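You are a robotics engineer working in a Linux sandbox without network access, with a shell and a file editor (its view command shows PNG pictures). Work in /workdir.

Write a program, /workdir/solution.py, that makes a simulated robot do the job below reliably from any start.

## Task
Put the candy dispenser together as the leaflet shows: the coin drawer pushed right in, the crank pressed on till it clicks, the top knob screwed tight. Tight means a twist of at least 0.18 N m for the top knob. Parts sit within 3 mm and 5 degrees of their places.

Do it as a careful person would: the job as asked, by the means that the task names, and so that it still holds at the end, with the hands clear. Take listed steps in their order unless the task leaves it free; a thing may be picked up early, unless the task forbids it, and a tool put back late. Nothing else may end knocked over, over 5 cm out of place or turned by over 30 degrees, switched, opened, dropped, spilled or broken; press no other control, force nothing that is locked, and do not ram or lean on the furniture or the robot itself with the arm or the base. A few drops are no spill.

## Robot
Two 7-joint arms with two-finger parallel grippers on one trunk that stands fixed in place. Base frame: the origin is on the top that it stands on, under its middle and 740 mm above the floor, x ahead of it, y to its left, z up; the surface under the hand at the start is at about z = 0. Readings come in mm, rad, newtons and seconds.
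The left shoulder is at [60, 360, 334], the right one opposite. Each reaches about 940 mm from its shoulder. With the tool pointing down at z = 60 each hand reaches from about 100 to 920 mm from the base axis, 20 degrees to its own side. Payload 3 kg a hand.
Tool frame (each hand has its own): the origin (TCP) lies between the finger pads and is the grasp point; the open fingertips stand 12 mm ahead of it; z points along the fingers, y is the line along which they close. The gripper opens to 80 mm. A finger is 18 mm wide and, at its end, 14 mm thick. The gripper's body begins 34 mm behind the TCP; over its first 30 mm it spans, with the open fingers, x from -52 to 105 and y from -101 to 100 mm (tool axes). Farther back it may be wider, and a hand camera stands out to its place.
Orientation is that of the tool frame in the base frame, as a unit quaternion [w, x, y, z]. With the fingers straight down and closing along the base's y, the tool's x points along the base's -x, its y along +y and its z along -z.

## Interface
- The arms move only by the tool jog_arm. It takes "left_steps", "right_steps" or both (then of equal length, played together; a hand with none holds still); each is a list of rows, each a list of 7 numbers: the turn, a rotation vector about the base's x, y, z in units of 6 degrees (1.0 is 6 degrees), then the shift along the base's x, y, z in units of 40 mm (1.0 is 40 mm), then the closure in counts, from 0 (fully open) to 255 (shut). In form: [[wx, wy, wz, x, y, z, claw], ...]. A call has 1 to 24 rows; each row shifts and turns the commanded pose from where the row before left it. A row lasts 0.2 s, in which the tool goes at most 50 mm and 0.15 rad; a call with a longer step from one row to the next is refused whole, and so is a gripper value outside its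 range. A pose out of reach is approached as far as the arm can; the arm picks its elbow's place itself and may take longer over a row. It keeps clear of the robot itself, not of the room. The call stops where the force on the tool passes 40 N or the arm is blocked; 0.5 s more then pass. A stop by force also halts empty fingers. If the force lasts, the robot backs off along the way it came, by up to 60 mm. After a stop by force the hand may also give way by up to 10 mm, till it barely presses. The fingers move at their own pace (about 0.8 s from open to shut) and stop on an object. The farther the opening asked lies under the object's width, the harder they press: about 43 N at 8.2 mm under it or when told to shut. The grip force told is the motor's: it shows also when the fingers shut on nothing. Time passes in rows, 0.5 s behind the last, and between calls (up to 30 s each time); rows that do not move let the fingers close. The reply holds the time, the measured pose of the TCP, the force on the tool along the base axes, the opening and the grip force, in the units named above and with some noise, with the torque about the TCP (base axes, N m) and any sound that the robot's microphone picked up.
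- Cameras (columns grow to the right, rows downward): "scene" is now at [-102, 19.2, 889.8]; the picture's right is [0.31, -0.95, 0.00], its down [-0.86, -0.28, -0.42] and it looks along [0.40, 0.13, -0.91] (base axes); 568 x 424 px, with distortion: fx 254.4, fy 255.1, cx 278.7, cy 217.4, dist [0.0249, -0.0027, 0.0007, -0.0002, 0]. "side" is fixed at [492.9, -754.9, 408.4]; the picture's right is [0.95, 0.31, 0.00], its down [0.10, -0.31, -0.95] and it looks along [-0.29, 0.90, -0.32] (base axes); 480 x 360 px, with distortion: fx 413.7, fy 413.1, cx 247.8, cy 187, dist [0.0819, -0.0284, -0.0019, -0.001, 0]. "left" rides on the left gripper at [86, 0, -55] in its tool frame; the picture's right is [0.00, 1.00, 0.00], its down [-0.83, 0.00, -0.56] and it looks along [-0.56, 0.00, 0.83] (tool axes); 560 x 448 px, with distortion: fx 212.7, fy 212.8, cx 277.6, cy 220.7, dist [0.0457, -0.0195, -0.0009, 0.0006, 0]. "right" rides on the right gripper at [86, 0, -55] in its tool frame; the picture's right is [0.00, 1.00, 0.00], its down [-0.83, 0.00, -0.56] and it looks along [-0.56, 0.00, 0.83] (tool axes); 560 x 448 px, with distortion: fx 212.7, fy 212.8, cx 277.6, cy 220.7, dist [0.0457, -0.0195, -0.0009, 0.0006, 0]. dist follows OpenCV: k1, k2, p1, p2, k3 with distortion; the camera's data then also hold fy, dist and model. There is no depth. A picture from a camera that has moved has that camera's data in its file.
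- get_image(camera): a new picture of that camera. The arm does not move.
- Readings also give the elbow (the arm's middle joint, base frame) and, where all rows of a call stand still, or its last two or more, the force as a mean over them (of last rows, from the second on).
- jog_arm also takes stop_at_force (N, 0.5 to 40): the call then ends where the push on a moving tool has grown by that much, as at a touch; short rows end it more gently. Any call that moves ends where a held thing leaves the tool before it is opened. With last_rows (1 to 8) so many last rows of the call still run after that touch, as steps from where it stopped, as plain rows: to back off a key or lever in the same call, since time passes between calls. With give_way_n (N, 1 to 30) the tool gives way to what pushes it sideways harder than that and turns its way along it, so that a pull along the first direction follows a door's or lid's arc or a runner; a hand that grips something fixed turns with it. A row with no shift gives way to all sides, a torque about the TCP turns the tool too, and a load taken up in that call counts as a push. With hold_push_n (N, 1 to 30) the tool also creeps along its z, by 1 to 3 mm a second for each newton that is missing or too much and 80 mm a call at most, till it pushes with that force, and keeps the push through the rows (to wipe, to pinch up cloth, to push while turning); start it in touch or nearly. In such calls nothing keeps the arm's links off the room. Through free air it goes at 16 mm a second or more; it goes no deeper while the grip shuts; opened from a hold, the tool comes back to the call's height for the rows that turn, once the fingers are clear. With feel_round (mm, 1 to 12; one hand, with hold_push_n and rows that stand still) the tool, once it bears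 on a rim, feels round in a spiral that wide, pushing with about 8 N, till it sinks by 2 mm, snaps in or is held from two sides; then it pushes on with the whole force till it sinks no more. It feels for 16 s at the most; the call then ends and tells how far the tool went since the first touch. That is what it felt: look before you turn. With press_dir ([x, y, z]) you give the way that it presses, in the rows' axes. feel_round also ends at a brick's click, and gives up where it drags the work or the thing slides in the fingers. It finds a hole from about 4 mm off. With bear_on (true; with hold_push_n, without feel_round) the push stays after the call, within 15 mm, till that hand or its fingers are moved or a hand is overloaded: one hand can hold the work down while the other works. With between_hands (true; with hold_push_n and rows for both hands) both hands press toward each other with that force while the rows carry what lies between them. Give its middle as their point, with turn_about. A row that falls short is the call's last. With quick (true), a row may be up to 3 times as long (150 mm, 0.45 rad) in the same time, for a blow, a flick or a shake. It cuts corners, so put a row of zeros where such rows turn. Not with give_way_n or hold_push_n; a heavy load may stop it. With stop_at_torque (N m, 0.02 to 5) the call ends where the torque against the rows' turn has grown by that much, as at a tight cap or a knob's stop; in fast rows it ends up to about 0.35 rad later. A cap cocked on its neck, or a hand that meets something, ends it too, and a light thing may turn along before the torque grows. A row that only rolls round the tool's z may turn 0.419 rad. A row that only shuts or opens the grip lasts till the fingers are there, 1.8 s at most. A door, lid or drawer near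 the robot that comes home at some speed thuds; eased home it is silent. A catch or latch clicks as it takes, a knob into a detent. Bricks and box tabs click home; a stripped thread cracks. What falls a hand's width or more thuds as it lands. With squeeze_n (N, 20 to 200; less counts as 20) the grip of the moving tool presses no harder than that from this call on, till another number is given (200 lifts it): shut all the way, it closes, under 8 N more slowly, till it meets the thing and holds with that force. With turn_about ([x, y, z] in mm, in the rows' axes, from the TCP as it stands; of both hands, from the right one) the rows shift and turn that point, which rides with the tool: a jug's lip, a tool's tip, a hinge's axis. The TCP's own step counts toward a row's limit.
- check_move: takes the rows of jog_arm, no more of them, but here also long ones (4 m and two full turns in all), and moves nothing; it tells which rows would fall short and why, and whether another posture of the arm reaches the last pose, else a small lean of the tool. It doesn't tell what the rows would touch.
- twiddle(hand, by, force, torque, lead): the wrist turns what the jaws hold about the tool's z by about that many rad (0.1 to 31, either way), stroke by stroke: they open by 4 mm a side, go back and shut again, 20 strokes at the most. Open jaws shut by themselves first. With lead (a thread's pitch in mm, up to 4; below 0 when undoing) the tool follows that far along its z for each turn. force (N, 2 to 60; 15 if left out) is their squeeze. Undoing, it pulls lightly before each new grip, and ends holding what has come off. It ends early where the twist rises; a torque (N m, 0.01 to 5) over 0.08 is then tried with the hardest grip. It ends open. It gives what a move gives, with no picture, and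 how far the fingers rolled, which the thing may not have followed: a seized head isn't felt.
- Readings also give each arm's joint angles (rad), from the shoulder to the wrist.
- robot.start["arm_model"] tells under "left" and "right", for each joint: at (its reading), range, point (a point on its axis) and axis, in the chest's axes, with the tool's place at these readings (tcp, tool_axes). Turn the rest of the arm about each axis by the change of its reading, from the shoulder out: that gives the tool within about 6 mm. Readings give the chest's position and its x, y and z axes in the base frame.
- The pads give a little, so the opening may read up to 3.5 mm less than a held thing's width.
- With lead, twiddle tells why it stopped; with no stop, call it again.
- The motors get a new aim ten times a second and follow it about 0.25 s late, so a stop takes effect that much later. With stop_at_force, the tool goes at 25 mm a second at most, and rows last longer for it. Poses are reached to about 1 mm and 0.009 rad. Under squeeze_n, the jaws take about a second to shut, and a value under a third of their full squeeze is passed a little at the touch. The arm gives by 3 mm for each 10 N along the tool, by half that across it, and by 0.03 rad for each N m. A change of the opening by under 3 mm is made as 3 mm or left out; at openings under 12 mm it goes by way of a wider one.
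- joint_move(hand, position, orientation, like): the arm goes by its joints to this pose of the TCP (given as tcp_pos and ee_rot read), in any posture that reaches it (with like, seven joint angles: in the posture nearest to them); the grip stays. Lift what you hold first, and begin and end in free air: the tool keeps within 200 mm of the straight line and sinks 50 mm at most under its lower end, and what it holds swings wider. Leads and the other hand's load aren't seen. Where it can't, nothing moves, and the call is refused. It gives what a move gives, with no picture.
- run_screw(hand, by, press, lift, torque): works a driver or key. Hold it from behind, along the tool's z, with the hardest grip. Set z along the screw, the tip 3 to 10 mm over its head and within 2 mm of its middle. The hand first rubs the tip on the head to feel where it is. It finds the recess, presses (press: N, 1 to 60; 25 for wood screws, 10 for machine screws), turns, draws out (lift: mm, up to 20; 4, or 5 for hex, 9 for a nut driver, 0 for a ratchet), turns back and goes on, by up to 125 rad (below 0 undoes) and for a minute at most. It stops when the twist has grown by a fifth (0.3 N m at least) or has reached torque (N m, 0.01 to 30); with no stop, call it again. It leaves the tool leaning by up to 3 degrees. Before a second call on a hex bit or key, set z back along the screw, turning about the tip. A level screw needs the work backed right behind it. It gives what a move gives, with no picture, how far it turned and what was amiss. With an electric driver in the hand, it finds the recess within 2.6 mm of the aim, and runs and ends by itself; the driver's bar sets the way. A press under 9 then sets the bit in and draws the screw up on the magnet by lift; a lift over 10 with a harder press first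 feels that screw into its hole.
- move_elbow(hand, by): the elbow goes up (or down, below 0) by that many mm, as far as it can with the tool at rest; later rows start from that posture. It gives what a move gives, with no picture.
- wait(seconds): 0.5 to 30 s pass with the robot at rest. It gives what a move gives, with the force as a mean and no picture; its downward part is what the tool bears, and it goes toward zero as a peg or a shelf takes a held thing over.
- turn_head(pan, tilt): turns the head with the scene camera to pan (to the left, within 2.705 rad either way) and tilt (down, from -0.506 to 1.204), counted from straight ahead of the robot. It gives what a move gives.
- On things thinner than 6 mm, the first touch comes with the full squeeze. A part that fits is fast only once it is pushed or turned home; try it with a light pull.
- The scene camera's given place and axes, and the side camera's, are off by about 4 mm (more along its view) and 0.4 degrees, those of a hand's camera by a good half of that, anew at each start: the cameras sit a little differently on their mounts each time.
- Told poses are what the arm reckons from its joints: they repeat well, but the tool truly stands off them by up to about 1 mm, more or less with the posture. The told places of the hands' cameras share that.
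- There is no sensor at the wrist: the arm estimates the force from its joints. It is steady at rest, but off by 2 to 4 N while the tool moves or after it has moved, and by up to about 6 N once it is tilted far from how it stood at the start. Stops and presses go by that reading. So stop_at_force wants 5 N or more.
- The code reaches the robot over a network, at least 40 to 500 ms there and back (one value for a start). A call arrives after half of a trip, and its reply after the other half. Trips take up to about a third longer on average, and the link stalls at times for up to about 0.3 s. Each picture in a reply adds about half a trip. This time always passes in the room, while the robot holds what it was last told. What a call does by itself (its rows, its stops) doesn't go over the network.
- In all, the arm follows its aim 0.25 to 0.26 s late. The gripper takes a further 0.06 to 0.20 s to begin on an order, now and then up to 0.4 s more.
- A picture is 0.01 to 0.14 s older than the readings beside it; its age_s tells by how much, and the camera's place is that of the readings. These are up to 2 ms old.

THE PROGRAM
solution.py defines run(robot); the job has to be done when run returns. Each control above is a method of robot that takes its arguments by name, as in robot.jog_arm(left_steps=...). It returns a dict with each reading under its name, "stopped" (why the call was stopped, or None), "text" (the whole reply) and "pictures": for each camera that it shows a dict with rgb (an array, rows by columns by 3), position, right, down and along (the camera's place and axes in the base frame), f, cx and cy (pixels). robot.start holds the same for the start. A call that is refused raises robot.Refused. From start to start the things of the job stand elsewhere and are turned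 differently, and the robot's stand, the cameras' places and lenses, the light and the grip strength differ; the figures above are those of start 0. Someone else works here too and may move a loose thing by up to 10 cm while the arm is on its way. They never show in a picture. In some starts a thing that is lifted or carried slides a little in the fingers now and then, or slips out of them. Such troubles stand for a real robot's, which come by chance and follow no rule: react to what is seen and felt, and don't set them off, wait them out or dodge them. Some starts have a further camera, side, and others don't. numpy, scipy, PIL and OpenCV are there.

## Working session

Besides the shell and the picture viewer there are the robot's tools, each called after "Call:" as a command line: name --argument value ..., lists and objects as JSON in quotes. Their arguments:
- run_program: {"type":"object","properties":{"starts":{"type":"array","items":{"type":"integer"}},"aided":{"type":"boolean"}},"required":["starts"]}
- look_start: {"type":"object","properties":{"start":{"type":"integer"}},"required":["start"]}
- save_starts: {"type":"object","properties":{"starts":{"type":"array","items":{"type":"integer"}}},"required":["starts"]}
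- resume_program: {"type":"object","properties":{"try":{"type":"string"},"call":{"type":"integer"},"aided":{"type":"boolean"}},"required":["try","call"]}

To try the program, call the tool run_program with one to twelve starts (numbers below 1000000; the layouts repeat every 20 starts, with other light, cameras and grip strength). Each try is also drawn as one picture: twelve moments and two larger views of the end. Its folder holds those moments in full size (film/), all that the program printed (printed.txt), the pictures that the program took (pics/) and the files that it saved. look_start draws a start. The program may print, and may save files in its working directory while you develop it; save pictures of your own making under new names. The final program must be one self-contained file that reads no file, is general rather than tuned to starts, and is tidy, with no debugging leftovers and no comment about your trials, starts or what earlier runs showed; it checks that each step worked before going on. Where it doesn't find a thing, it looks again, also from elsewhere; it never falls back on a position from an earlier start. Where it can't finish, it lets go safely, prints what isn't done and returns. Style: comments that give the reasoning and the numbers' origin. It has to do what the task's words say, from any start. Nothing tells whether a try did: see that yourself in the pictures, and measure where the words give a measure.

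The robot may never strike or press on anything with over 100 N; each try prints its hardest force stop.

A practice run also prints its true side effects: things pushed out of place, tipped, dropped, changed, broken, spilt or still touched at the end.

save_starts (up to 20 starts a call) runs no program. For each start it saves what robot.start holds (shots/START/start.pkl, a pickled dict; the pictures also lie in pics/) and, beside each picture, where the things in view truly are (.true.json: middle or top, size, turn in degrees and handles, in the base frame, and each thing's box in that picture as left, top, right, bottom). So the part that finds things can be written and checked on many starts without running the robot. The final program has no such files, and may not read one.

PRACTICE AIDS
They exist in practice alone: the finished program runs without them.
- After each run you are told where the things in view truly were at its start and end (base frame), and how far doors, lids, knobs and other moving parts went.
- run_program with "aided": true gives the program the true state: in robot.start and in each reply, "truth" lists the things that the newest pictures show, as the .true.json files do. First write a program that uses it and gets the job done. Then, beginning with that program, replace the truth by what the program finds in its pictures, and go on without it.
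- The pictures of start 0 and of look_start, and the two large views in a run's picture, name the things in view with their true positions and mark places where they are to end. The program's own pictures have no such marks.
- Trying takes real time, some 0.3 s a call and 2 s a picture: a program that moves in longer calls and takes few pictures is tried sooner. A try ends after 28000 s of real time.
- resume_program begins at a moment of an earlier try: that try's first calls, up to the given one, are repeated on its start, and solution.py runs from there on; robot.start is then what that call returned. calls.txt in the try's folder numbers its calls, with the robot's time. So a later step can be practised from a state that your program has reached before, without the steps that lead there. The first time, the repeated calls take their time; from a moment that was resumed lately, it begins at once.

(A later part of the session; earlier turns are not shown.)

```bash
cd /workdir && awk '$1>680 && $1<730' runs/055_start161/full.txt | cut -c1-250; awk '$1>686 && $1<735' runs/055_start161/log.txt | cut -c1-200;  echo; awk '$1>655 && $1<665' runs/055_start163/full.txt | cut -c1-250; echo; awk '$1>530 && $1<540' runs/055_start158/full.txt | cut -c1-250; cat src/40_motion.py
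```

```text
680.5 v65 jog_arm left 3 rows d=[-0.5 -0.5  0. ] claw 255  | pos [392.9, 366.1, 300.1] F [-1.4, -0.7, -0.7] M [0.13, -0.12, 0.05] gap 28.6 | 
681.9 v65 jog_arm left 3 rows d=[ 0.7 -0.4  0.4] claw 255  | pos [393.2, 365.1, 300.7] F [-2.5, -0.4, -1.3] M [0.01, -0.29, 0.04] gap 28.6 | 
685.8 v65 jog_arm left 16 rows d=[  0.4   0.6 -14.2] claw 255 {'stop_at_force': 6.0} | pos [393.7, 365.2, 287.3] F [0.1, 1.3, -1.5] M [-0.19, -0.01, -0.07] gap 28.6 | 
688.8 v65 jog_arm left 15 rows d=[ -0.1   0.5 -27.8] claw 255 {'stop_at_force': 8.0} | pos [393.7, 365.4, 269.6] F [-0.6, -0.3, 2.2] M [0.04, 0.02, -0.09] gap 28.6 | stopped in row 11 (left hand): the force on the tool changed by as much as was asked
690.2 v65 jog_arm left 7 rows d=[ -0.1   0.3 -10.1] claw 255 {'stop_at_force': 8.0} | pos [393.9, 365.5, 268.6] F [-0.5, 0.4, 0.9] M [-0.02, 0.05, -0.06] gap 28.6 | stopped in row 3 (left hand): the force on the tool changed by as much as was asked; 
692.0 v65 jog_arm left 5 rows d=[ 0.   0.  86.9] claw 255  | pos [393.3, 364.9, 356.3] F [-1.4, -0.4, 0.3] M [0.05, -0.12, -0.13] gap 28.6 | 
695.4 v65 joint_move left   | pos [428.1, 314.3, 355.7] F [-1.3, 1.0, -3.1] M [-0.22, -0.05, 0.12] gap 28.6 | 
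697.2 v65 jog_arm left 4 rows d=[  0.3  -0.4 -39.2] claw 255  | pos [428.7, 313.6, 316.5] F [2.3, 0.7, 0.7] M [-0.06, 0.22, 0.0] gap 28.6 | 
699.6 v66 jog_arm left 7 rows d=[ -0.8 104.3   0. ] claw 255  | pos [427.5, 418.6, 316.2] F [1.0, -0.8, -1.0] M [0.09, -0.11, -0.09] gap 28.6 | 
701.5 v67 jog_arm left 3 rows d=[-34.9 -51.5   0.3] claw 255  | pos [392.6, 367.0, 316.5] F [0.5, 1.4, -2.2] M [-0.04, 0.03, -0.13] gap 28.6 | 
703.0 v67 jog_arm left 4 rows d=[  0.    0.1 -16. ] claw 255  | pos [393.1, 366.8, 300.6] F [0.1, -1.4, 0.0] M [0.19, 0.09, -0.02] gap 28.6 | 
704.4 v67 jog_arm left 3 rows d=[-0.5  0.3 -0.1] claw 255  | pos [393.0, 366.7, 300.2] F [-0.3, -0.8, -0.7] M [0.08, 0.02, -0.06] gap 28.6 | 
705.7 v67 jog_arm left 3 rows d=[-0.4  0.4  0.3] claw 255  | pos [391.8, 367.6, 301.0] F [1.9, 1.1, -0.9] M [-0.22, 0.27, -0.18] gap 28.6 | 
707.1 v67 jog_arm left 3 rows d=[ 0.8 -0.5 -0.5] claw 255  | pos [393.0, 366.8, 300.4] F [-0.2, 0.1, 0.2] M [-0.1, 0.08, -0.18] gap 28.6 | 
710.8 v67 jog_arm left 15 rows d=[ -0.4   0.3 -13.9] claw 255 {'stop_at_force': 6.0} | pos [393.1, 366.7, 286.6] F [-0.5, 1.0, 2.1] M [-0.11, -0.02, -0.09] gap 28.6 | 
714.6 v67 jog_arm left 15 rows d=[ -0.5   0.4 -27.1] claw 255 {'stop_at_force': 8.0} | pos [393.0, 366.7, 259.5] F [0.3, 0.5, 0.1] M [-0.14, 0.21, 0.02] gap 28.6 | 
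715.7 v67 jog_arm left 1 rows d=[0. 0. 0.] claw 106  | pos [393.1, 366.7, 259.5] F [0.4, 0.1, 0.4] M [-0.08, 0.22, 0.05] gap 46.5 | 
717.8 v67 jog_arm left 7 rows d=[-0.1  0.  65. ] claw 106  | pos [392.3, 367.0, 324.6] F [0.5, 0.2, 1.1] M [0.06, 0.2, -0.02] gap 46.5 | 
719.3 v68 jog_arm left 2 rows d=[0.  0.  7.6] claw 106  | pos [392.6, 367.0, 331.9] F [0.5, -1.2, 0.2] M [0.04, 0.24, -0.02] gap 46.5 | 
722.2 v68 joint_move left   | pos [505.9, 179.5, 307.6] F [0.1, 0.7, -0.3] M [-0.06, -0.06, 0.0] gap 46.5 | 
724.2 v68 joint_move left   | pos [413.4, -132.4, 343.7] F [0.7, 0.0, -1.1] M [0.05, 0.07, 0.04] gap 46.5 | 
725.7 v68 jog_arm left 3 rows d=[ 0.6  0.4 -0.4] claw 77  | pos [415.0, -131.6, 343.3] F [-0.1, 1.0, -1.0] M [-0.1, -0.04, 0.01] gap 56.6 | 
728.7 v69 jog_arm left 9 rows d=[  -1.    -0.4 -258. ] claw 77  | pos [413.9, -131.8, 84.6] F [1.3, -0.8, -0.6] M [-0.01, -0.03, -0.04] gap 56.6 | 
 686/106 v65 threading 258.00 | true-est [ 0.  -0.3  0.2]
 690/106 v65 down 9.09 | true-est [-0.1  0.4 -0.1]
 690/106 v65 SETBACK it stopped short of its seat [d02]
 700/107 v67 base 0.55 781 | true-est [ 0.8  0.2 -0.1] yaw -0
 700/107 v67 rod [ 0.6  0.5 -0. ] 0.76 88
 700/107 v67 in hand dome 28.60 (0.74, 102, array([-0.,  0.,  0.]), array([ 0.2, -0.4,  0. ])) (0.75, 102, array([-0.1,  0. ,  0. ]), array([ 0.3,  0.1, -0. ])) | true-est [0.4 0.3 0.3]
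 711/107 v67 threading 258.00 | true-est [-0.3  0.3 -0.1]
 715/107 v67 down 0.00 | true-est [-0.2  0.3  0. ]
 718/107 v68 seated dome [ 0.1 -0.1 -0.6] [-1.2 -0.9 -0. ] 0.78 140 | true-est [0.9 0.4 0. ]
 719/107 v68 STEP putting on the top knob
 724/108 v68 take knob left lean 0 cost 0.83
 726/108 v69 find knob 0.93 | true-est [3. 0. 0.]
 729/109 v70 lying knob 0.82 55 | true-est [ 1.1  0.7 -0. ]

658.0 v63 jog_arm left 16 rows d=[ -0.1   0.1 -14.3] claw 255 {'stop_at_force': 6.0} | pos [261.9, 180.0, 286.4] F [-0.5, -0.2, -0.4] M [0.18, 0.04, 0.15] gap 26.6 | 
661.0 v63 jog_arm left 15 rows d=[  0.2   0.1 -26.2] claw 255 {'stop_at_force': 8.0} | pos [261.8, 180.1, 270.0] F [-0.4, -0.4, 1.2] M [0.13, 0.06, -0.04] gap 26.6 | stopped in row 12 (left hand): the force on the tool changed by as much as was asked
662.3 v63 jog_arm left 6 rows d=[ 0.3 -0.  -9.8] claw 255 {'stop_at_force': 8.0} | pos [262.0, 180.5, 269.3] F [-0.4, -0.6, -0.5] M [0.08, 0.01, -0.11] gap 26.6 | stopped in row 3 (left hand): the force on the tool changed by as much as was asked; th
664.1 v63 jog_arm left 5 rows d=[ 0.  0. 87.] claw 255  | pos [261.5, 180.8, 356.6] F [-1.8, -0.1, -0.3] M [-0.15, -0.17, -0.19] gap 26.6 | 

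530.7 v51 jog_arm left 4 rows d=[-93.9  14.5   0.4] claw 255  | pos [329.4, 3.0, 303.7] F [4.3, -0.5, -2.2] M [0.32, 0.19, 0.08] gap 5.8 | 
532.6 v51 jog_arm left 6 rows d=[  0.4  -0.2 -39.7] claw 255  | pos [329.5, 2.3, 264.7] F [2.6, -1.8, -1.2] M [0.39, 0.09, 0.41] gap 5.8 | 
534.5 v52 jog_arm left 4 rows d=[  0.4   0.4 -10.6] claw 255  | pos [329.8, 2.3, 253.7] F [2.6, -0.2, -0.5] M [0.47, 0.24, 0.23] gap 5.8 | 
536.5 v52 jog_arm left 8 rows d=[ 0.1  0.4 -9.6] claw 255 {'stop_at_force': 6.0} | pos [330.2, 2.7, 247.6] F [2.0, -0.2, 0.7] M [0.19, 0.09, 0.19] gap 5.8 | stopped in row 7 (left hand): the force on the tool changed by as much as was asked; the comm
537.9 v52 jog_arm left 4 rows d=[-0.3  0.  -3.5] claw 255 {'stop_at_force': 6.0} | pos [330.2, 2.6, 247.6] F [2.2, -0.4, 0.8] M [0.22, 0.15, 0.24] gap 5.8 | stopped in row 3 (left hand): the force on the tool changed by as much as was asked; the comm
539.8 v52 jog_arm left 6 rows d=[ 0.   0.  92.3] claw 255  | pos [330.3, 3.1, 339.6] F [2.9, -0.9, 0.7] M [0.21, 0.16, 0.19] gap 5.8 | 


# ---------------------------------------------------------------------------
# Planning and making moves
# ---------------------------------------------------------------------------

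SAFE_HEIGHT = 320.0   # nothing on the table, the finished dispenser included, is higher than 290 mm

# mm a row of 0.2 s. A touch at 10 mm/s jolts with up to 40 N, so nothing is met faster.
FAST, BRISK, SLOW, CREEP = 42.0, 24.0, 8.0, 1.5
NO_LOAD = np.zeros((0, 4))


def sample_ways(ways):
    """Poses along ways that have equally many corners: an array of ways by poses."""
    corners = np.array(ways)
    samples = [corners[:, 0]]
    for start, end in zip(corners.swapaxes(0, 1), corners.swapaxes(0, 1)[1:]):
        shift, swing = (end - start)[:, :3, 3], turn_vector(end[:, :3, :3] @ start[:, :3, :3].swapaxes(1, 2))
        count = math.ceil(max(np.linalg.norm(shift, axis=1).max() / 45.0, np.linalg.norm(swing, axis=1).max() / 0.3, 0.1))
        for share in np.arange(1, count + 1) / count:
            samples.append(start.copy())
            samples[-1][:, :3, 3] += share * shift
            samples[-1][:, :3, :3] = turn(share * swing) @ start[:, :3, :3]
    return np.stack(samples, 1)


def place_balls(tools, balls):
    return tools[..., None, :3, 3] + balls[:, :3] @ np.swapaxes(tools[..., :3, :3], -1, -2)


def load_balls(name, frame):
    """The balls that cover a part at that pose."""
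    balls = PARTS[name].balls
    return np.column_stack([carry(frame, balls[:, :3]), balls[:, 3]])


def overhead(tool, load=NO_LOAD):
    """The pose straight above at which the hand and its load clear everything on the table."""
    balls = np.concatenate([hand_balls(80.0), load])
    lowest = (carry(tool, balls[:, :3])[:, 2] - balls[:, 3]).min()
    return shifted(tool, max(SAFE_HEIGHT - lowest, 0.0) * UP)


class Plan:
    """A way for an arm, with the postures along it. `index` tells which of the ways offered it is."""

    def __init__(self, arm, index, way, path, cost):
        self.arm, self.index, self.way, self.path, self.cost = arm, index, way, path, cost
        self.grip = self.twin = self.goal = None   # what the way is for; set by whoever offered it


class Arm:
    def __init__(self, rig, name):
        self.rig, self.name = rig, name
        self.chain = Chain(rig.reply, name)
        self.parkings = self.find_parkings()
        self.mount = MOUNT
        self.set_gap(self.gap)
        self.holds, self.held = None, None   # the name of what it holds, and that thing's pose in the tool frame
        self.width, self.came_from = 0.0, None   # the opening with which that was taken, and where it lay
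        self.way_back = []                   # poses that lead back to free air, should a step fail
        self.barred = []                     # postures that the robot would not go to in the present step

    def reading(self, key):
        return np.array(self.rig.reply[f"{self.name}_{key}"], float)

    @property
    def tool(self):
        return pose(self.reading("tcp_pos"), Rotation.from_quat(np.roll(self.reading("ee_rot"), -1)).as_matrix())

    @property
    def joints(self):
        return self.reading("joint angles")

    @property
    def gap(self):
        return float(self.reading("finger_gap"))

    @property
    def force(self):
        return self.reading("wrist_force")

    @property
    def load(self):
        return load_balls(self.holds, self.held) if self.holds in PARTS else NO_LOAD

    @property
    def aloft(self):
        return apart(self.tool, overhead(self.tool, self.load))[0] < 25.0

    @property
    def other(self):
        return next(arm for arm in self.rig.arms if arm is not self)

    def balls(self, joints=None):
        """The centres and radii of the balls that cover the arm, its hand and its load, in one posture or many."""
        joints = self.joints if joints is None else joints
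        hand = np.concatenate([hand_balls(self.gap), self.load])
        centres = np.concatenate([self.chain.balls(joints), place_balls(self.chain.frames(joints)[0], hand)], 1)
        return centres.reshape(-1, 3), np.tile(np.concatenate([Chain.SIZES, hand[:, 3]]), len(centres))

    def room_from(self, postures, centres, radii):
        """For each of the postures, how far it is from these balls."""
        own, sizes = self.balls(postures)
        return ball_gap(own.reshape(len(postures), -1, 3), sizes[:len(sizes) // len(postures)], centres, radii)

    # The margins below allow for the coarse balls and for things being known to about 5 mm.

    def hand_room(self, tools, gap, load, blocks):
        """How much room the hand has at these poses."""
        hand = np.concatenate([hand_balls(gap), load])
        centres = place_balls(tools, hand)
        margin = np.full(len(hand), 7.0)
        margin[:6] = margin[len(hand) - len(load):] = 3.0
        leeway = min(max(self.rig.setbacks - 2, 0), 5)   # a part that fell against something leaves less
        body = slice(6, len(hand) - len(load))
        over_table = (centres[..., body, 2] - hand[body, 3]).min(-1)
        return np.min([room_left(centres, hand[:, 3] + margin - leeway, blocks), 10.0 * over_table,
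                       room_left(centres, hand[:, 3] + 3.0, self.rig.fixed)], 0)

    def berth(self, tools, gap):
        """How far the hand stays out of what the robot shuns. It gives the fingertips 5 mm more."""
        hand = hand_balls(gap)[:-3]
        return ball_gap(place_balls(tools, hand), hand[:, 3] + 5.0 * (np.arange(len(hand)) < 2), *self.rig.shunned)

    def link_room(self, joints, gap, load, blocks, other):
        """How much room the links have in these postures, and the hand against the links of both arms."""
        links, sizes = self.chain.balls(joints), Chain.SIZES
        hand = np.concatenate([hand_balls(gap), load])
        centres = place_balls(self.chain.frames(joints)[0], hand)
        moving, wrist = slice(Chain.SHOULDER.stop, None), Chain.WRIST
        return np.min([
            room_left(links[:, moving], sizes[moving] + 12.0, blocks),
            room_left(links[:, 6:], sizes[6:] + 5.0, self.rig.fixed),
            (links[..., 2] - sizes).min(1) - 15.0,
            ball_gap(centres, hand[:, 3], links[:, Chain.UPPER], sizes[Chain.UPPER]) - 8.0,
            ball_gap(links[:, wrist], sizes[wrist], links[:, Chain.SHOULDER], sizes[Chain.SHOULDER]) - 5.0,
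            ball_gap(np.concatenate([links, centres], 1), np.concatenate([sizes, hand[:, 3]]), *other) - 15.0], 0)

    def plans(self, ways, gap, load, blocks, other, tall=(), here=False):
        """Those of the ways that the arm can follow, the best first; with `here`, from its present posture.

        The whole arm keeps off `blocks` and the balls `other`; only the hand may come close to `tall`.
        """
        if not len(ways):
            return []
        poses = sample_ways(ways)
        hand_room, berth = self.hand_room(poses, gap, load, blocks).min(1), self.berth(poses, gap).min(1)
        blocks = blocks + list(tall)
        open_ways = np.flatnonzero((hand_room >= 0) & (berth > -2.0))
        if not len(open_ways):
            return []
        seeds = [self.joints[None] if here else np.vstack([self.joints, self.chain.seeds(poses[k, -1, :3, 3])])
                 for k in open_ways]
        index = np.repeat(open_ways, [len(group) for group in seeds])
        joints = np.concatenate(seeds)
        # The posture is chosen where the way is deepest, and followed back to the beginning.
        order = list(range(poses.shape[1]))
        if not here:
            deepest = int(np.argmin(poses[open_ways[0], :, 2, 3]))
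            joints = self.chain.solve(poses[index, deepest], joints, 24, ease=0.15)[0]
            for step in order[deepest::-1]:
                joints = self.chain.solve(poses[index, step], joints, 2)[0]
        path, room = np.zeros((len(index), 0, 7)), hand_room[index]
        slack, freedom = np.full(len(index), 9.0), np.full(len(index), 9.0)
        for step in order:
            joints, error, free = self.chain.solve(poses[index, step], joints, 2)
            slack = np.minimum(slack, np.minimum(joints - self.chain.low, self.chain.high - joints).min(1))
            freedom = np.minimum(freedom, free)
            room = np.minimum(room, self.link_room(joints, gap, load, blocks, other))
            keep = (error < 0.01) & (slack > 0.06) & (freedom > 0.07) & (room >= 0)
            path = np.concatenate([path, joints[:, None]], 1)
            index, path, joints, slack, freedom, room = (
                item[keep] for item in (index, path, joints, slack, freedom, room))
            if not len(index):
                return []
        cost = (2.0 * np.maximum(1 - room / 30.0, 0) ** 2 + 3.0 * np.maximum(1 - slack / 0.45, 0) ** 2
                + 3.0 * np.maximum(1 - freedom / 0.25, 0) ** 2 + 0.08 * np.linalg.norm(path[:, 0] - self.joints, axis=1)
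                + np.maximum(10.0 - berth[index], 0.0) ** 2 / 20.0)
        found = []
        for k in np.argsort(cost):
            known = any(plan.index == index[k] and np.abs(plan.path[0] - path[k, 0]).max() < 0.6 for plan in found)
            if not known and not self.is_barred(path[k]):
                found.append(Plan(self, int(index[k]), ways[index[k]], path[k], float(cost[k])))
        return found

    def is_barred(self, path):
        return any(np.abs(path[-1] - joints).max() < 0.25 for joints in self.barred)

    def row(self, shift=(0.0, 0.0, 0.0), swing=(0.0, 0.0, 0.0)):
        return [*(np.array(swing) / (6 * DEG)).tolist(), *(np.array(shift) / 40.0).tolist(), self.claw]

    def rows(self, start, end, pace):
        shift, swing = end[:3, 3] - start[:3, 3], turn_vector(end[:3, :3] @ start[:3, :3].T)
        count = max(1, math.ceil(max(np.linalg.norm(shift) / pace,
                                     np.linalg.norm(swing) / min(0.14, max(pace / 250.0, 0.02)))))
        return [self.row(shift / count, swing / count)] * count

    def jog(self, rows, **options):
        """Play the rows; tells why they were stopped, or None."""
        for first in range(0, len(rows), 24):
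            self.rig.call("jog_arm", **{f"{self.name}_steps": rows[first:first + 24]}, **options)
            if self.rig.reply["stopped"]:
                break
        return self.rig.reply["stopped"]

    def follow(self, *goals, pace=FAST, rest=0, gently=0.0):
        """Go through the poses on straight lines, slowly for the first `gently` mm.

        `rest` rows at the end let the arm come to rest.
        """
        rows, start = [], self.tool
        if gently:
            start = between(start, goals[0], min(gently / max(apart(start, goals[0])[0], 1.0), 1.0))
            rows = self.rows(self.tool, start, SLOW)
        for goal in goals:
            rows += self.rows(start, goal, pace) + [self.row()]   # a still row keeps the corner from being cut
            start = goal
        stopped = self.jog(rows[:-1] + [self.row()] * rest)
        distance, angle = apart(self.tool, start)
        if stopped or distance > 12.0 or angle > 0.1:
            raise Trouble(f"the {self.name} hand did not get where it was sent")

    def advance(self, goal, **options):
        """Go on to a pose, and remember the way back."""
        if apart(self.tool, goal)[0] > 5.0:
            self.way_back.insert(0, self.tool)
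            self.follow(goal, **options)

    def settle(self, goal, pace=SLOW):
        """Go to a pose as exactly as the joints' friction allows."""
        self.follow(goal, pace=pace, rest=2)
        owed = np.zeros(3)   # the corrections that the hand has not followed
        for _ in range(3):
            if np.all(np.less(apart(self.tool, goal), (0.6, 0.006))):
                break
            self.follow(goal, pace=pace, rest=2)
            owed += (goal - self.tool)[:3, 3]
            if np.linalg.norm(owed) > 1.8:   # it bears on something, and would jump once that is gone
                self.jog([self.row(-owed)])
                break

    def feel(self, shift, force, pace):
        """Creep by `shift` till something is met; tells whether it was."""
        return bool(self.jog(self.rows(pose(), pose(shift), pace) + [self.row()], stop_at_force=force))

    def creep(self, goal, force=6.0, pace=CREEP):
        """Creep to a pose; gives how far short of it something was met, or 0.

        The force reading wavers by 4 N, so a touch counts only once it comes twice at the same place.
        """
        short = math.inf
        for _ in range(5):
            if not self.feel(goal[:3, 3] - self.tool[:3, 3], force, pace):
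                return 0.0
            before, short = short, apart(self.tool, goal)[0]
            if before - short < 1.0:
                break
        return short

    def set_gap(self, gap):
        """The opening to take on during the next move."""
        self.claw = float(np.clip(255.0 * (1 - gap / 80.0), 0.0, 255.0))

    def grip(self, gap):
        self.set_gap(gap)
        self.jog([self.row()])

    def seize(self, name, width):
        """Shut the jaws on a thing of that width; tells whether they did. The pads give by up to 3.5 mm."""
        self.grip(0.0)
        if max(width - 5.0, 1.5) < self.gap < width + 3.0:
            self.holds, self.width = name, self.gap
        return self.holds == name

    def relax(self, way):
        """Ease a push that way. The arm is springy, and would jump ahead as the jaws open."""
        self.jog([self.row()] * 4, hold_push_n=4.0, press_dir=way.tolist())

    def release(self):
        self.holds = None
        self.grip(self.gap + 18.0)

    def postures(self, goals):
        """The postures that the arm will pass when it follows these poses."""
        path = [self.joints[None]]
        for goal in sample_ways([[self.tool, *goals]])[0]:
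            path.append(self.chain.solve(goal, path[-1], 2)[0])
        return np.concatenate(path)

    def back_off(self):
        """Go back the way that the hand came, and up till it clears everything."""
        way = self.way_back + [overhead((self.way_back or [self.tool])[-1], self.load)]
        if max(apart(self.tool, stop)[0] for stop in way) > 5.0:
            self.rig.make_room(self, self.postures(way))
            legs = list(zip([self.tool, *way], way))
            try:
                self.follow(*way, gently=24.0)
            finally:   # should it stop on the way, what lies behind it is not gone again
                detours = [sum(apart(self.tool, end)[0] for end in leg) - apart(*leg)[0] for leg in legs]
                self.way_back = way[np.argmin(detours):]
        self.way_back = []

    def can_follow(self, goals):
        """Whether the robot itself expects to get along these poses."""
        poses = [self.tool, *goals]
        rows = [self.row(end[:3, 3] - start[:3, 3], turn_vector(end[:3, :3] @ start[:3, :3].T))
                for start, end in zip(poses, poses[1:])]
        return "would fall short" not in self.rig.robot.check_move(**{f"{self.name}_steps": rows})["text"]

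    def free_room(self, joints):
        """How much room the whole arm has in these postures."""
        tools, blocks = self.chain.frames(joints)[0], self.rig.blocks()
        return np.min([self.hand_room(tools, self.gap, self.load, blocks), self.berth(tools, self.gap) + 12.0,
                       self.link_room(joints, self.gap, self.load, blocks, self.other.balls())], 0)

    def routes(self, goal, count=120, spread=0.7):
        """Postures to pass on the way to `goal` such that the arm keeps well clear of everything, the best first."""
        start = self.joints
        random = np.random.default_rng(0).normal(size=(count, 7)) * np.linspace(0.0, spread, count)[:, None]
        vias = np.clip((start + goal) / 2 + random, self.chain.low + 0.2, self.chain.high - 0.2)
        share = np.linspace(0.0, 1.0, 14)[:, None]
        paths = np.concatenate([start + share * (vias[:, None] - start), goal + share[::-1] * (vias[:, None] - goal)], 1)
        room = self.free_room(paths.reshape(-1, 7)).reshape(len(vias), -1)
        tools = self.chain.frames(paths.reshape(-1, 7))[0][:, :3, 3].reshape(len(vias), -1, 3)
        # Near its ends the way needs no more room than they have themselves.
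        wanted = np.minimum(np.minimum(room[0, 0] + 150 * np.abs(paths - start).max(2),
                                       room[0, -1] + 150 * np.abs(paths - goal).max(2)) - 3.0, 22.0)
        ends = tools[0, [0, -1]]
        within = (tools > np.minimum(ends.min(0), [150, -650, 330]) - 40) & (tools < np.maximum(ends.max(0), [700, 650, 750]) + 40)
        length = np.linalg.norm(vias - start, axis=1) + np.linalg.norm(vias - goal, axis=1)
        good = np.flatnonzero((room >= wanted).all(1) & within.all((1, 2)))
        return [vias[k] if k else None for k in good[np.argsort(length[good])]]

    def swing(self, goal):
        """Go straight in the joints. joint_move allows only so much of an arc, and finds some postures only from near by."""
        tools = self.chain.frames(self.joints + np.linspace(0.0, 1.0, 11)[:, None] * (goal - self.joints))[0]
        places = tools[:, :3, 3]
        chord = places[0] + np.linspace(0.0, 1.0, 11)[:, None] * (places[-1] - places[0])
        halve = np.linalg.norm(places - chord, axis=1).max() > 150.0 or places[:, 2].min() < chord[:, 2].min() - 35.0
        try:
            if not halve:
                self.rig.call("joint_move", hand=self.name, position=places[-1].tolist(), like=goal.tolist(),
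                              orientation=np.roll(Rotation.from_matrix(tools[-1, :3, :3]).as_quat(), 1).tolist())
        except self.rig.robot.Refused:
            halve = np.abs(self.joints - goal).max() > 0.25
            if not halve:
                raise
        if halve:
            self.swing((self.joints + goal) / 2)
            self.swing(goal)
        elif self.rig.reply["stopped"] or np.abs(self.joints - goal).max() > 0.5:
            raise Trouble(f"the {self.name} arm did not get where it was sent")

    def travel(self, goal):
        """Go to a posture through free air; tells whether that was possible."""
        for attempt in range(4):
            if np.abs(self.joints - goal).max() < 0.02:
                return True
            routes = self.routes(goal) or self.routes(goal, 900, 1.1)
            if len(routes) <= attempt:
                return False
            try:
                if routes[attempt] is not None:
                    self.swing(routes[attempt])
                self.swing(goal)
                return True
            except self.rig.robot.Refused:
                log("refused", self.name, self.joints, routes[attempt], goal, str(__import__("sys").exc_info()[1])[:200])  #DBG
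                continue   # the robot's own check is stricter in places: take another route
        return False

    def find_parkings(self):
        """Postures that hold the hand high beside the work, with the shoulder turned every way."""
        side = np.sign(self.chain.points[0, 1])
        goal = tool_pose([290.0, side * 640.0, 470.0], -side * 130 * DEG)
        turns = np.linspace(-2.4, 2.4, 13)
        seeds = np.array([[first, -0.5 * math.cos(first + 0.9), -0.9 - first, 2.3, 0.0, 1.3, 0.0] for first in turns])
        joints, error, _ = self.chain.solve(goal, np.clip(seeds, self.chain.low, self.chain.high), 30)
        slack = np.minimum(joints - self.chain.low, self.chain.high - joints).min(1)
        return joints[(error < 0.01) & (slack > 0.2)]

    def look(self):
        view = View(self.rig.picture(self.name), self.tool @ self.mount, self.tool, self.gap)
        return view.past(np.column_stack(self.other.balls()))

    def past_load(self, view):
        """The view with what the hand holds counted as being in the way."""
        return view.past(load_balls(self.holds, view.tool @ self.held)) if self.holds in PARTS else view
```

```bash
cd /workdir && for s in 159 163 165 167; do echo == $s; grep -v " find \| base 0\| > heard" runs/055_start$s/log.txt | awk '/putting on the dispensing/{exit} {print}' | sed 's/array//g' | cut -c1-250; done; cat src/50_rig.py src/77_station.py
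```

```text
== 159
   0/  0 v0 STEP looking over the table
  21/ 23 v4 front [np.float64(1.0), np.float64(0.9869987039621048), None, np.float64(0.0)]
  21/ 23 v4 STEP placing the base
  21/ 23 v4 here inf
  21/ 40 v4 station [210. 150.] -45 [] 0.20 inf
  21/ 48 v4 station [210. 100.] -45 ['gasket'] 2.30 9.60
  21/ 54 v4 station [210. 150.] -75 ['gasket'] 2.20 inf
  21/ 60 v4 station [210. 100.] -75 ['gasket'] 2.30 10.80
  21/ 61 v4 station [210.  50.] -90 ['gasket'] 2.50 inf
  21/ 62 v4 station [260. -25.] 105 ['gasket'] 2.90 inf
  21/ 62 v4 station [210.   0.] -90 ['gasket'] 2.70 inf
  21/ 67 v4 station [360. 100.] 165 ['ring'] 3.00 10.60
  21/ 67 v4 station [310. -25.] 120 ['gasket'] 3.10 inf
  21/ 68 v4 station [285.   0.] -105 ['gasket'] 2.90 inf
  60/ 82 v4 take gasket left lean 15 cost 0.41
  65/ 83 v6 lying gasket 0.64 168 | true-est [ 1.5 -0.8  0.3]
  87/ 83 v6 laid gasket 0 lean 15 short 0.99 | true-est [0.  1.  1.3]
 139/ 95 v8 front [None, None, None, None]
 152/ 95 v9 front [np.float64(1.0), None, None, None]
 160/ 96 v10 front [np.float64(1.0), None, None, np.float64(0.0)]
 160/104 v10 here 7.11
 160/104 v10 STEP putting on the coin drawer
 178/111 v10 take drawer left lean 30 cost 6.45
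 183/111 v12 lying drawer 0.89 173 | true-est [-0.7  1.2  0. ] yaw 1
 206/112 v12 laid drawer 0 lean 30 short 2.06 | true-est [-2.9  3.  -0. ] yaw 1
 216/112 v12 take drawer left lean 45 cost 1.10
 221/113 v14 lying drawer 0.75 159 | true-est [1.7 1.1 0. ] yaw 1
 252/114 v17 doorstep 0.29 [-0.4  0.3 -0. ] | true-est [ 1.2 -1.5  0. ] yaw 0
 270/114 v18 deep 0.00 0.74 10.04 | true-est [ 1.6 -1.2 -0.4] yaw -0
 275/114 v18 STEP pushing the drawer home
 296/115 v21 out 0.21 [ 6.5 -5.3 -1.9] | true-est [ 1.5 -0.6  0. ] yaw 0
 300/115 v21 STEP putting on the crank
 319/131 v21 take knob left lean 15 cost 1.48
 324/131 v23 lying knob 0.95 55 | true-est [ 0.9 -1.8  0. ]
 348/132 v23 laid knob 0 lean 15 short 1.03 | true-est [2. 0. 0.]
 365/137 v23 take crank left lean -27 cost 6.55
 371/138 v25 lying crank 0.66 57 | true-est [-2.9 -5.8 -0. ] yaw -1
 400/138 v25 laid crank 11 lean -27 short 0.75 | true-est [-2.1  4.1 -0. ] yaw 1
 418/142 v25 take crank right lean 52 cost 4.04
 423/142 v27 lying crank 0.63 60 | true-est [-1.1  0.7 -0. ] yaw -1
 452/144 v29 holder left lean 0 2.85
 463/145 v30 in hand crank 45.20 (0.64, 53, ([-0.9,  0.1, -0.6]), ([-0.1,  0.1,  0.1])) (0.72, 52, ([-3.1,  0.1,  1.5]), ([-0.1, -6.4,  0. ])) | true-est [ 0.8 -1.3  0.1] yaw -0
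 475/145 v30 on pin 2.26 | true-est [-0.1 -1.1  0.4] yaw -0
 478/145 v30 push 14.00 True
== 163
   0/  0 v0 STEP looking over the table
  21/ 24 v4 front [np.float64(0.9914959929520699), np.float64(0.9909313607498212), None, np.float64(0.0)]
  21/ 24 v4 STEP placing the base
  21/ 24 v4 here inf
  21/ 40 v4 station [210. 175.] -75 [] 0.10 7.10
  21/ 48 v4 station [260. 175.] -90 [] 0.30 5.80
  21/ 49 v4 station [310. 225.] -105 [] 0.60 inf
  21/ 53 v4 station [199.9 176.9] -45 ['guard'] 2.10 inf
  87/ 57 v6 front [None, None, None, None]
  94/ 58 v7 front [None, None, None, np.float64(1.0)]
 100/ 59 v8 front [np.float64(1.0), None, None, np.float64(1.0)]
 104/ 60 v9 front [np.float64(1.0), None, np.float64(0.0010376029182765517), np.float64(1.0)]
 104/ 67 v9 here 5.23
 104/ 67 v9 STEP putting on the coin drawer
 115/ 67 v9 take drawer left lean 45 cost 2.88
 121/ 68 v11 lying drawer 0.92 170 | true-est [ 1.7 -1.4 -0. ] yaw -0
 148/ 69 v14 doorstep 0.69 [ 0.5 -0.3  0. ] | true-est [-0.  -0.6 -0. ] yaw 0
 167/ 69 v15 deep 0.00 0.53 9.34 | true-est [-0.2 -0.8 -0.4] yaw 0
 172/ 69 v15 STEP pushing the drawer home
 192/ 70 v18 out 0.31 [-0.7 -9.8 -1.3] | true-est [-0.2 -0.8  0. ] yaw 0
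 196/ 70 v18 STEP putting on the crank
 214/ 79 v18    > check left [  86.1 -200.3   16.2] head 100 lean -27 [-0.2  0.6  1.8  2.3 -1.   0.7  0.8] left hand would fall short: row 3 (row 3: the arm would meet the other arm; short by 215.0 mm and 0.0 rad; another posture of the arm reaches t
 214/ 79 v18 barred left [  86.1 -200.3   16.2] [-0.2  0.6  1.8  2.3 -1.   0.7  0.8] [d01]
 214/ 79 v18 SETBACK no arm can get there [d02]
 242/ 91 v19 take crank right lean 52 cost 5.41
 248/ 92 v21 lying crank 0.62 62 | true-est [ 2.8  1.7 -0. ] yaw -0
 274/ 94 v23 holder left lean 0 2.41
 285/ 94 v24 in hand crank 45.60 (0.24, 60, ([0.3, 0. , 0.5]), ([-0.1,  0. ,  0.1])) (0.66, 56, ([-3.8,  0.8,  0.7]), ([ 0.3, -7.5, -0.1])) | true-est [-0.3 -1.6  1. ] yaw -1
 285/ 94 v24 SETBACK it slid in the fingers [d03]
 296/ 95 v24 SETBACK no arm can get there [d04]
 308/ 96 v26 holder left lean 30 2.11
 323/ 96 v27 in hand crank 45.60 (0.43, 56, ([-0.1, -0. ,  0.3]), ([ 0.1,  0. , -0. ])) (0.52, 56, ([-2.3,  0.3,  1.7]), ([ 0.8, -0.3, -0.5])) | true-est [-0.9  1.8  4.8] yaw -1
 329/ 96 v27 on pin 12.70 | true-est [-0.8  1.3  5.8] yaw -1
 340/ 96 v27    > stopped in row 8 (right hand): it sank and bears again, or is held from two sides; the commanded pose is now the measured one
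 340/ 96 v27 felt round 1.70 | true-est [-1.2  0.7  4.9] yaw -0
 342/ 96 v27 push 14.00 False
 346/ 96 v27 push 22.00 False
 350/ 96 v27 push 30.00 True
== 165
   0/  0 v0 STEP looking over the table
  24/ 23 v4 front [np.float64(0.9993937326815934), None, np.float64(0.0), np.float64(0.9999379923607823)]
  24/ 23 v4 STEP placing the base
  24/ 25 v4 here inf
  24/ 40 v4 station [302.7  29.4] 105 [] 0.00 inf
  24/ 41 v4 station [302.7  29.4] -120 [] 0.00 inf
  24/ 42 v4 station [260.  25.] 90 [] 0.20 inf
  24/ 50 v4 station [360.  25.] 120 [] 0.30 7.80
  24/ 57 v4 station [210.   0.] 15 [] 0.50 2.80
 100/ 67 v6 front [None, None, None, None]
 115/ 68 v7 front [np.float64(0.0), None, None, None]
 115/ 75 v7 here 2.01
 115/ 75 v7 STEP putting on the coin drawer
 145/ 89 v7 take drawer right lean 0 cost 1.49
 151/ 90 v9 lying drawer 0.95 160 | true-est [-0.9 -0.   0. ] yaw 1
 182/ 90 v9 laid drawer 0 lean 0 short 0.86 | true-est [0.1 1.  1. ] yaw 0
 197/ 91 v9 take drawer left lean 45 cost 0.65
 203/ 92 v11 lying drawer 0.75 159 | true-est [ 0.7  0.2 -0. ] yaw -0
 239/ 93 v14 doorstep 0.62 [-1.9 -0.   0. ] | true-est [ 1.3 -0.1 -0. ] yaw -0
 257/ 93 v15 deep 0.00 0.53 10.14 | true-est [0.4 0.4 0.1] yaw -0
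 263/ 93 v15 STEP pushing the drawer home
 282/ 94 v18 out 0.26 [ 6.1  2.4 -0.3] | true-est [0.2 0.5 0. ] yaw -0
 287/ 94 v18 STEP putting on the crank
 305/108 v18 take crank left lean 30 cost 1.44
 312/109 v20 lying crank 0.70 61 | true-est [-0.1  0.4 -0. ] yaw 0
 338/109 v20 laid crank 11 lean 30 short 0.42 | true-est [ 0.   0.3 -0. ] yaw 1
 352/112 v20 take crank left lean 52 cost 1.44
 357/113 v22 lying crank 0.67 60 | true-est [-0.2  1.5 -0. ] yaw 0
 391/115 v24 holder right lean -25 0.74
 404/115 v25 in hand crank 45.20 (0.52, 52, ([-0.3,  0. ,  0.4]), ([-0. ,  0.4,  0. ])) (0.61, 56, ([-2.4,  0.3,  1.5]), ([-0. ,  0.3,  0.1])) | true-est [ 0.   0.3 -0.7] yaw 1
 414/115 v25 on pin 1.64 | true-est [ 0.3  0.4 -0.3] yaw 1
 417/115 v25 push 14.00 True
== 167
   0/  0 v0 STEP looking over the table
  23/ 24 v4 front [np.float64(1.0), None, np.float64(1.0), np.float64(0.0025751652752234464)]
  23/ 24 v4 STEP placing the base
  23/ 24 v4 here inf
  23/ 43 v4 station [ 360. -150.] 30 [] 0.30 inf
  23/ 43 v4 station [ 310. -125.] 120 [] 0.20 inf
  23/ 51 v4 station [ 235. -125.] -45 [] 0.40 4.50
  88/ 62 v6 front [None, None, None, None]
 106/ 63 v7 front [np.float64(1.0), None, None, None]
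 113/ 64 v8 front [np.float64(1.0), None, None, np.float64(0.0)]
 113/ 72 v8 here 4.04
 113/ 72 v8 STEP putting on the coin drawer
 136/ 82 v8 take drawer right lean -14 cost 2.43
 141/ 82 v10 lying drawer 0.75 157 | true-est [-0.5 -0.3 -0. ] yaw -0
 168/ 83 v10 laid drawer 0 lean -14 short 0.53 | true-est [-0.9  0.  -0. ] yaw 0
 177/ 84 v10 take drawer right lean 45 cost 2.07
 181/ 84 v12 lying drawer 0.53 159 | true-est [-0.2  0.4  0. ] yaw 0
 208/ 85 v15 doorstep 0.56 [-0.5  0.1  0. ] | true-est [ 0.4 -0.1 -0. ] yaw -0
 225/ 85 v16 deep 0.00 0.51 9.54 | true-est [ 0.4 -0.2  0.4] yaw -0
 231/ 85 v16 STEP pushing the drawer home
 250/ 86 v19 out 0.27 [ 3.4 -9.6 -1.4] | true-est [0.3 0.3 0. ] yaw 0
 254/ 86 v19 STEP putting on the crank
 266/ 96 v19 take crank right lean 30 cost 3.18
 272/ 97 v21 lying crank 0.77 60 | true-est [ 0.4  0.4 -0. ] yaw 0
 295/ 97 v21 laid crank 11 lean 30 short 1.13 | true-est [-0.9 -0.1 -0. ] yaw -0
 304/ 99 v21 take crank right lean 52 cost 1.37
 308/100 v23 lying crank 0.82 60 | true-est [-0.3 -1.  -0. ] yaw 0
 334/102 v25 holder left lean -25 0.16
 349/102 v26 in hand crank 45.40 (0.58, 56, ([-0.2,  0. , -0.4]), ([ 0.1, -0.1, -0. ])) (0.63, 56, ([-2.1, -0.7,  1.5]), ([ 0.2, -6.3, -0.1])) | true-est [ 0.3 -1.2 -0.6] yaw -0
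 361/102 v26 on pin 1.64 | true-est [ 0.7 -0.6 -0.5] yaw 0
 364/102 v26 push 14.00 True


class Rig:
    """The robot, and what it knows of the table."""

    def __init__(self, robot):
        self.robot, self.reply = robot, robot.start
        self.arms = [Arm(self, hand) for hand in HANDS]
        self.fixed = robot_blocks([arm.chain for arm in self.arms])
        self.shunned = shunned_balls([arm.chain for arm in self.arms])
        self.table = None   # the corners of its top
        self.places = {}    # the poses of the base, the leaflet and the loose parts
        self.built = []     # the parts that have been put on the base
        self.missing = {}   # things that must be found anew, should a step fail, and where to look first
        self.ruled_out = []   # the places at which a close look did not show what is being sought
        self.sounds = ""
        self.setbacks = 0   # in the present step
        self.random = np.random.default_rng(0)

    def call(self, name, **arguments):
        self.reply = getattr(self.robot, name)(**arguments)
        self.sounds += " ".join(line for line in self.reply["text"].splitlines() if line.startswith("heard"))
        for arm in self.arms:
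            told = f"{arm.name} hand): the held thing left" in self.reply["text"]
            if arm.holds and (told or arm.gap < arm.width / 2):
                self.missing[arm.holds], arm.holds = arm.tool[:3, 3], None
                raise Trouble("it slipped out of the fingers")

    def clicked(self):
        return "snap" in self.sounds or "click" in self.sounds

    def picture(self, camera):
        return self.robot.get_image(camera=camera)["pictures"][camera]

    def on_table(self, points, margin):
        return depth_within(self.table, points) > margin

    def base_blocks(self, frame):
        blocks = [block(frame, (48, 48), 9, 100), block(frame, radius=54, top=135), block(frame, radius=7, top=270),
                  block(frame, (12, 30), 2, 95, (74, 0))]   # the drawer's handle and the crank
        if "globe" in self.built:
            blocks += [block(frame, radius=62, top=205), block(frame, radius=47, top=245),
                       block(frame, radius=15, top=285)]
        return blocks

    def blocks_of(self, name):
        frame = self.places[name]
        if name == "base":
            return self.base_blocks(frame)
        if name == "leaflet":   # 420 x 193 x 265 mm; its face leans back from its front edge
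            steps = (0, 16, 32, 53, 106, 159, 212, 265)
            return [block(frame, (210, 96.5 - 0.264 * low), 0, high, (0, 0.264 * low)) for low, high in zip(steps, steps[1:])]
        balls = load_balls(name, frame)
        middle = (balls[:, :2].min(0) + balls[:, :2].max(0)) / 2
        radius = (np.linalg.norm(balls[:, :2] - middle, axis=1) + balls[:, 3]).max()
        return [block(pose([*middle, 0.0]), radius=radius, top=(balls[:, 2] + balls[:, 3]).max())]

    def blocks(self, near=()):
        """What stands on the table, but for the things in `near`. Till the tall ones are found, they may be anywhere."""
        rows = [row for name in self.places if name not in near for row in self.blocks_of(name)]
        if "base" not in self.places or "leaflet" not in self.places:
            rows.append(block(pose([430.0, 0.0, 0.0]), (290, 750), 0, 270))
        return rows

    def plans(self, ways, arms=None, **options):
        """Plans for either arm, the best first. The other arm is taken to get out of the way as far as it can."""
        found = []
        for arm in arms or self.arms:
            shoulder = arm.other.chain.points[1]
            for plan in arm.plans(ways, other=(shoulder[None], np.array([75.0])), **options):
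                centres, radii = arm.balls(plan.path)
                near = np.linalg.norm(centres - shoulder, axis=1) < radii + 230.0
                room = arm.other.room_from(arm.other.parkings, centres[near], radii[near]).max() if near.any() else 99.0
                plan.cost += max(45.0 - room, 0.0) ** 2 / 200.0
                found += [plan] * bool(room > 17.0)
        return sorted(found, key=lambda plan: plan.cost)

    def make_room(self, arm, path):
        """Get the other arm out of the way of these postures; tells whether it is."""
        other, swept = arm.other, arm.balls(path)
        if other.room_from(other.joints[None], *swept)[0] < 60.0 and other.aloft:
            rooms = other.room_from(other.parkings, *swept)
            for k in np.argsort(5 * np.abs(other.parkings - other.joints).max(1) - np.minimum(rooms, 60.0))[:3]:
                if rooms[k] > 15.0 and other.travel(other.parkings[k]):
                    break
        return other.room_from(other.joints[None], *swept)[0] > 15.0

    def bring(self, arm, goal):
        """Bring an arm to a posture, if need be after the other has made room for its swing."""
        swing = arm.joints + np.linspace(0.0, 1.0, 12)[:, None] * (goal - arm.joints)
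        return arm.travel(goal) or (self.make_room(arm, swing) and arm.travel(goal))

    def begin(self, plans):
        """Bring an arm to the beginning of the best of the plans that can be carried out.

        After a setback the choice is shaken up, so that the same thing is not tried over and over.
        """
        plans = sorted(plans, key=lambda plan: plan.cost + 0.7 * self.setbacks * self.random.random())
        for plan in itertools.islice((plan for plan in plans if not plan.arm.is_barred(plan.path)), 10):
            if self.make_room(plan.arm, plan.path) and self.bring(plan.arm, plan.path[0]) and plan.arm.can_follow(plan.way):
                return plan
            log("barred", plan.arm.name, plan.way[-1][:3, 3], plan.path[0], dump=plan)  #DBG
            plan.arm.barred.append(plan.path[-1])
        raise Trouble("no arm can get there")

    def park(self, arm):
        return any(arm.travel(arm.parkings[k]) for k in np.argsort(np.abs(arm.parkings - arm.joints).max(1))[:3])


# ---------------------------------------------------------------------------
# Where the base is worked on
# ---------------------------------------------------------------------------

BASE_RADIUS = 80.0   # to its corners
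BASE_LIFT = 8.0      # it is carried so low that a slip does no harm


class Station:
    """A pose for the base, and the parts that must be moved out of the way first."""

    def __init__(self, frame, hindering, cost):
        self.frame, self.hindering, self.cost = frame, hindering, cost

    def reserved(self, rig):
        """The room that the base needs on its way there, and the hand and wrist before its front."""
        way = [between(rig.places["base"], self.frame, share) for share in np.linspace(0.0, 1.0, 8)]
        return ([block(frame, radius=BASE_RADIUS + 10.0, top=30.0) for frame in way] + rig.base_blocks(self.frame)
                + [block(self.frame, (150, 150), 0, 30.0, (210, 0))])


def picking_cost(rig, name):
    """What it costs to get hold of the part at all. Mostly an upright hand will do."""
    return min((plan.cost for plan in grasping_plans(rig, name, enough=1.5)), default=math.inf)


def working_cost(rig, base, hindering=()):
    """How awkward the work is with the base at that pose; infinite if some of it cannot be done."""
    present, cost = rig.places, 0.0
    rig.places = {name: frame for name, frame in present.items() if name not in hindering} | {"base": base}
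    try:
        # The gasket goes deepest down the rod and the globe is the bulkiest: where they can be seated, all can.
        for name in ("drawer", "crank", "gasket", "globe"):
            if name in present and cost < math.inf:
                cost += min(seating_costs(rig, name, present[name], base).values(), default=math.inf)
        for name, frame in rig.places.items():
            if name in PARTS and apart(frame, base)[0] < 230.0 and cost < math.inf:
                cost += 0.3 * picking_cost(rig, name)
    finally:
        rig.places = present
    return cost


def stations(rig):
    """Stations at which a hand can get before the base's front, the most promising first."""
    present = rig.places["base"][:3, 3]
    spots = np.array([present] + [(x, y, 0.0) for x in range(210, 600, 25) for y in range(-500, 501, 25)])
    spots = spots[rig.on_table(spots, 130.0) & (np.linalg.norm(spots - present, axis=1) < 420.0)]
    ways = present + np.linspace(0.0, 1.0, 16)[:, None] * (spots[:, None] - present)
    frames = np.array([[shifted(twin, spot) for twin in spins(24)] for spot in spots])
    held = inverse(seating_grips("drawer", None)[0].tool)
    tools, load = frames @ route("drawer")[1] @ inverse(held), load_balls("drawer", held)

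    def in_the_way(blocks, of_hand=True):
        room = room_left(ways[:, :, None], np.array([BASE_RADIUS]), blocks)
        # The base may stand close to a thing where it is, so long as it moves away from it.
        blocked = (room < np.minimum(room[:, :1] - 1.0, 10.0)).any(1) | (room[:, -1] < 15.0)
        return blocked[:, None] | (of_hand & (rig.arms[0].hand_room(tools, 32.0, load, blocks) < 8.0))

    fixed = rig.blocks(("base", *PARTS))
    costs = np.where(in_the_way(fixed + rig.fixed) | ~rig.on_table(tools[..., :3, 3], 20.0), math.inf,
                     np.linalg.norm(spots - present, axis=1)[:, None] / 200.0)
    hinders = {name: in_the_way(rig.blocks_of(name), name != "drawer") for name in rig.places if name in PARTS}
    for name, hindered in hinders.items():
        costs[hindered] += (6.0 if name == "globe" else 2.0) + 0.3 * picking_cost(rig, name)   # a dropped globe rolls away
    order = [k for k in zip(*np.unravel_index(np.argsort(costs, None), costs.shape)) if costs[k] < math.inf]
    found = {}
    for first in range(0, len(order), 300):
        batch = order[first:first + 300]
        if len(found) > 60 and costs[batch[0]] > sorted(found.values())[30]:
            break
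        for plan in rig.plans([[tools[k]] for k in batch], gap=32.0, load=load, blocks=fixed):
            found.setdefault(batch[plan.index], costs[batch[plan.index]] + 3.0 * plan.cost)
    return [Station(frames[k], [name for name in hinders if hinders[name][k]], costs[k])
            for k in sorted(found, key=found.get)]


def carrying_plans(rig, goal):
    """Plans that take the base by its rod and set it down at `goal`."""
    present, ways = rig.places["base"], []
    for tool in rod_tools(present, (0,)):
        end = goal @ inverse(present) @ tool
        ways.append([overhead(tool), tool, shifted(tool, BASE_LIFT * UP), shifted(end, BASE_LIFT * UP), end, overhead(end)])
    return rig.plans(ways, gap=ROD_OPENING, load=NO_LOAD, blocks=rig.blocks(("base",)))


def best_station(rig, content):
    """The best station; None if the work costs less than `content` where the base is, or nothing is better."""
    least, best, tried = working_cost(rig, rig.places["base"]), None, []
    log("here", least)  #DBG
    for station in stations(rig) if least > content else []:
        if any(np.all(np.less(apart(station.frame, other), (40.0, 0.3))) for other in tried):
            continue
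        tried.append(station.frame)
        plans = carrying_plans(rig, station.frame)
        cost = station.cost + plans[0].cost + working_cost(rig, station.frame, station.hindering) if plans else math.inf
        log("station", station.frame[:2, 3], round(bearing(station.frame[:3, 0]) / DEG), station.hindering, round(station.cost, 1), round(cost, 1))  #DBG
        if cost + 1.0 < least:
            least, best = cost + 1.0, station
        if least < 5.0 + 0.6 * len(tried):
            break
    if least == math.inf:
        raise Trouble("there is no place for the base at which the hands can work")
    return best
```

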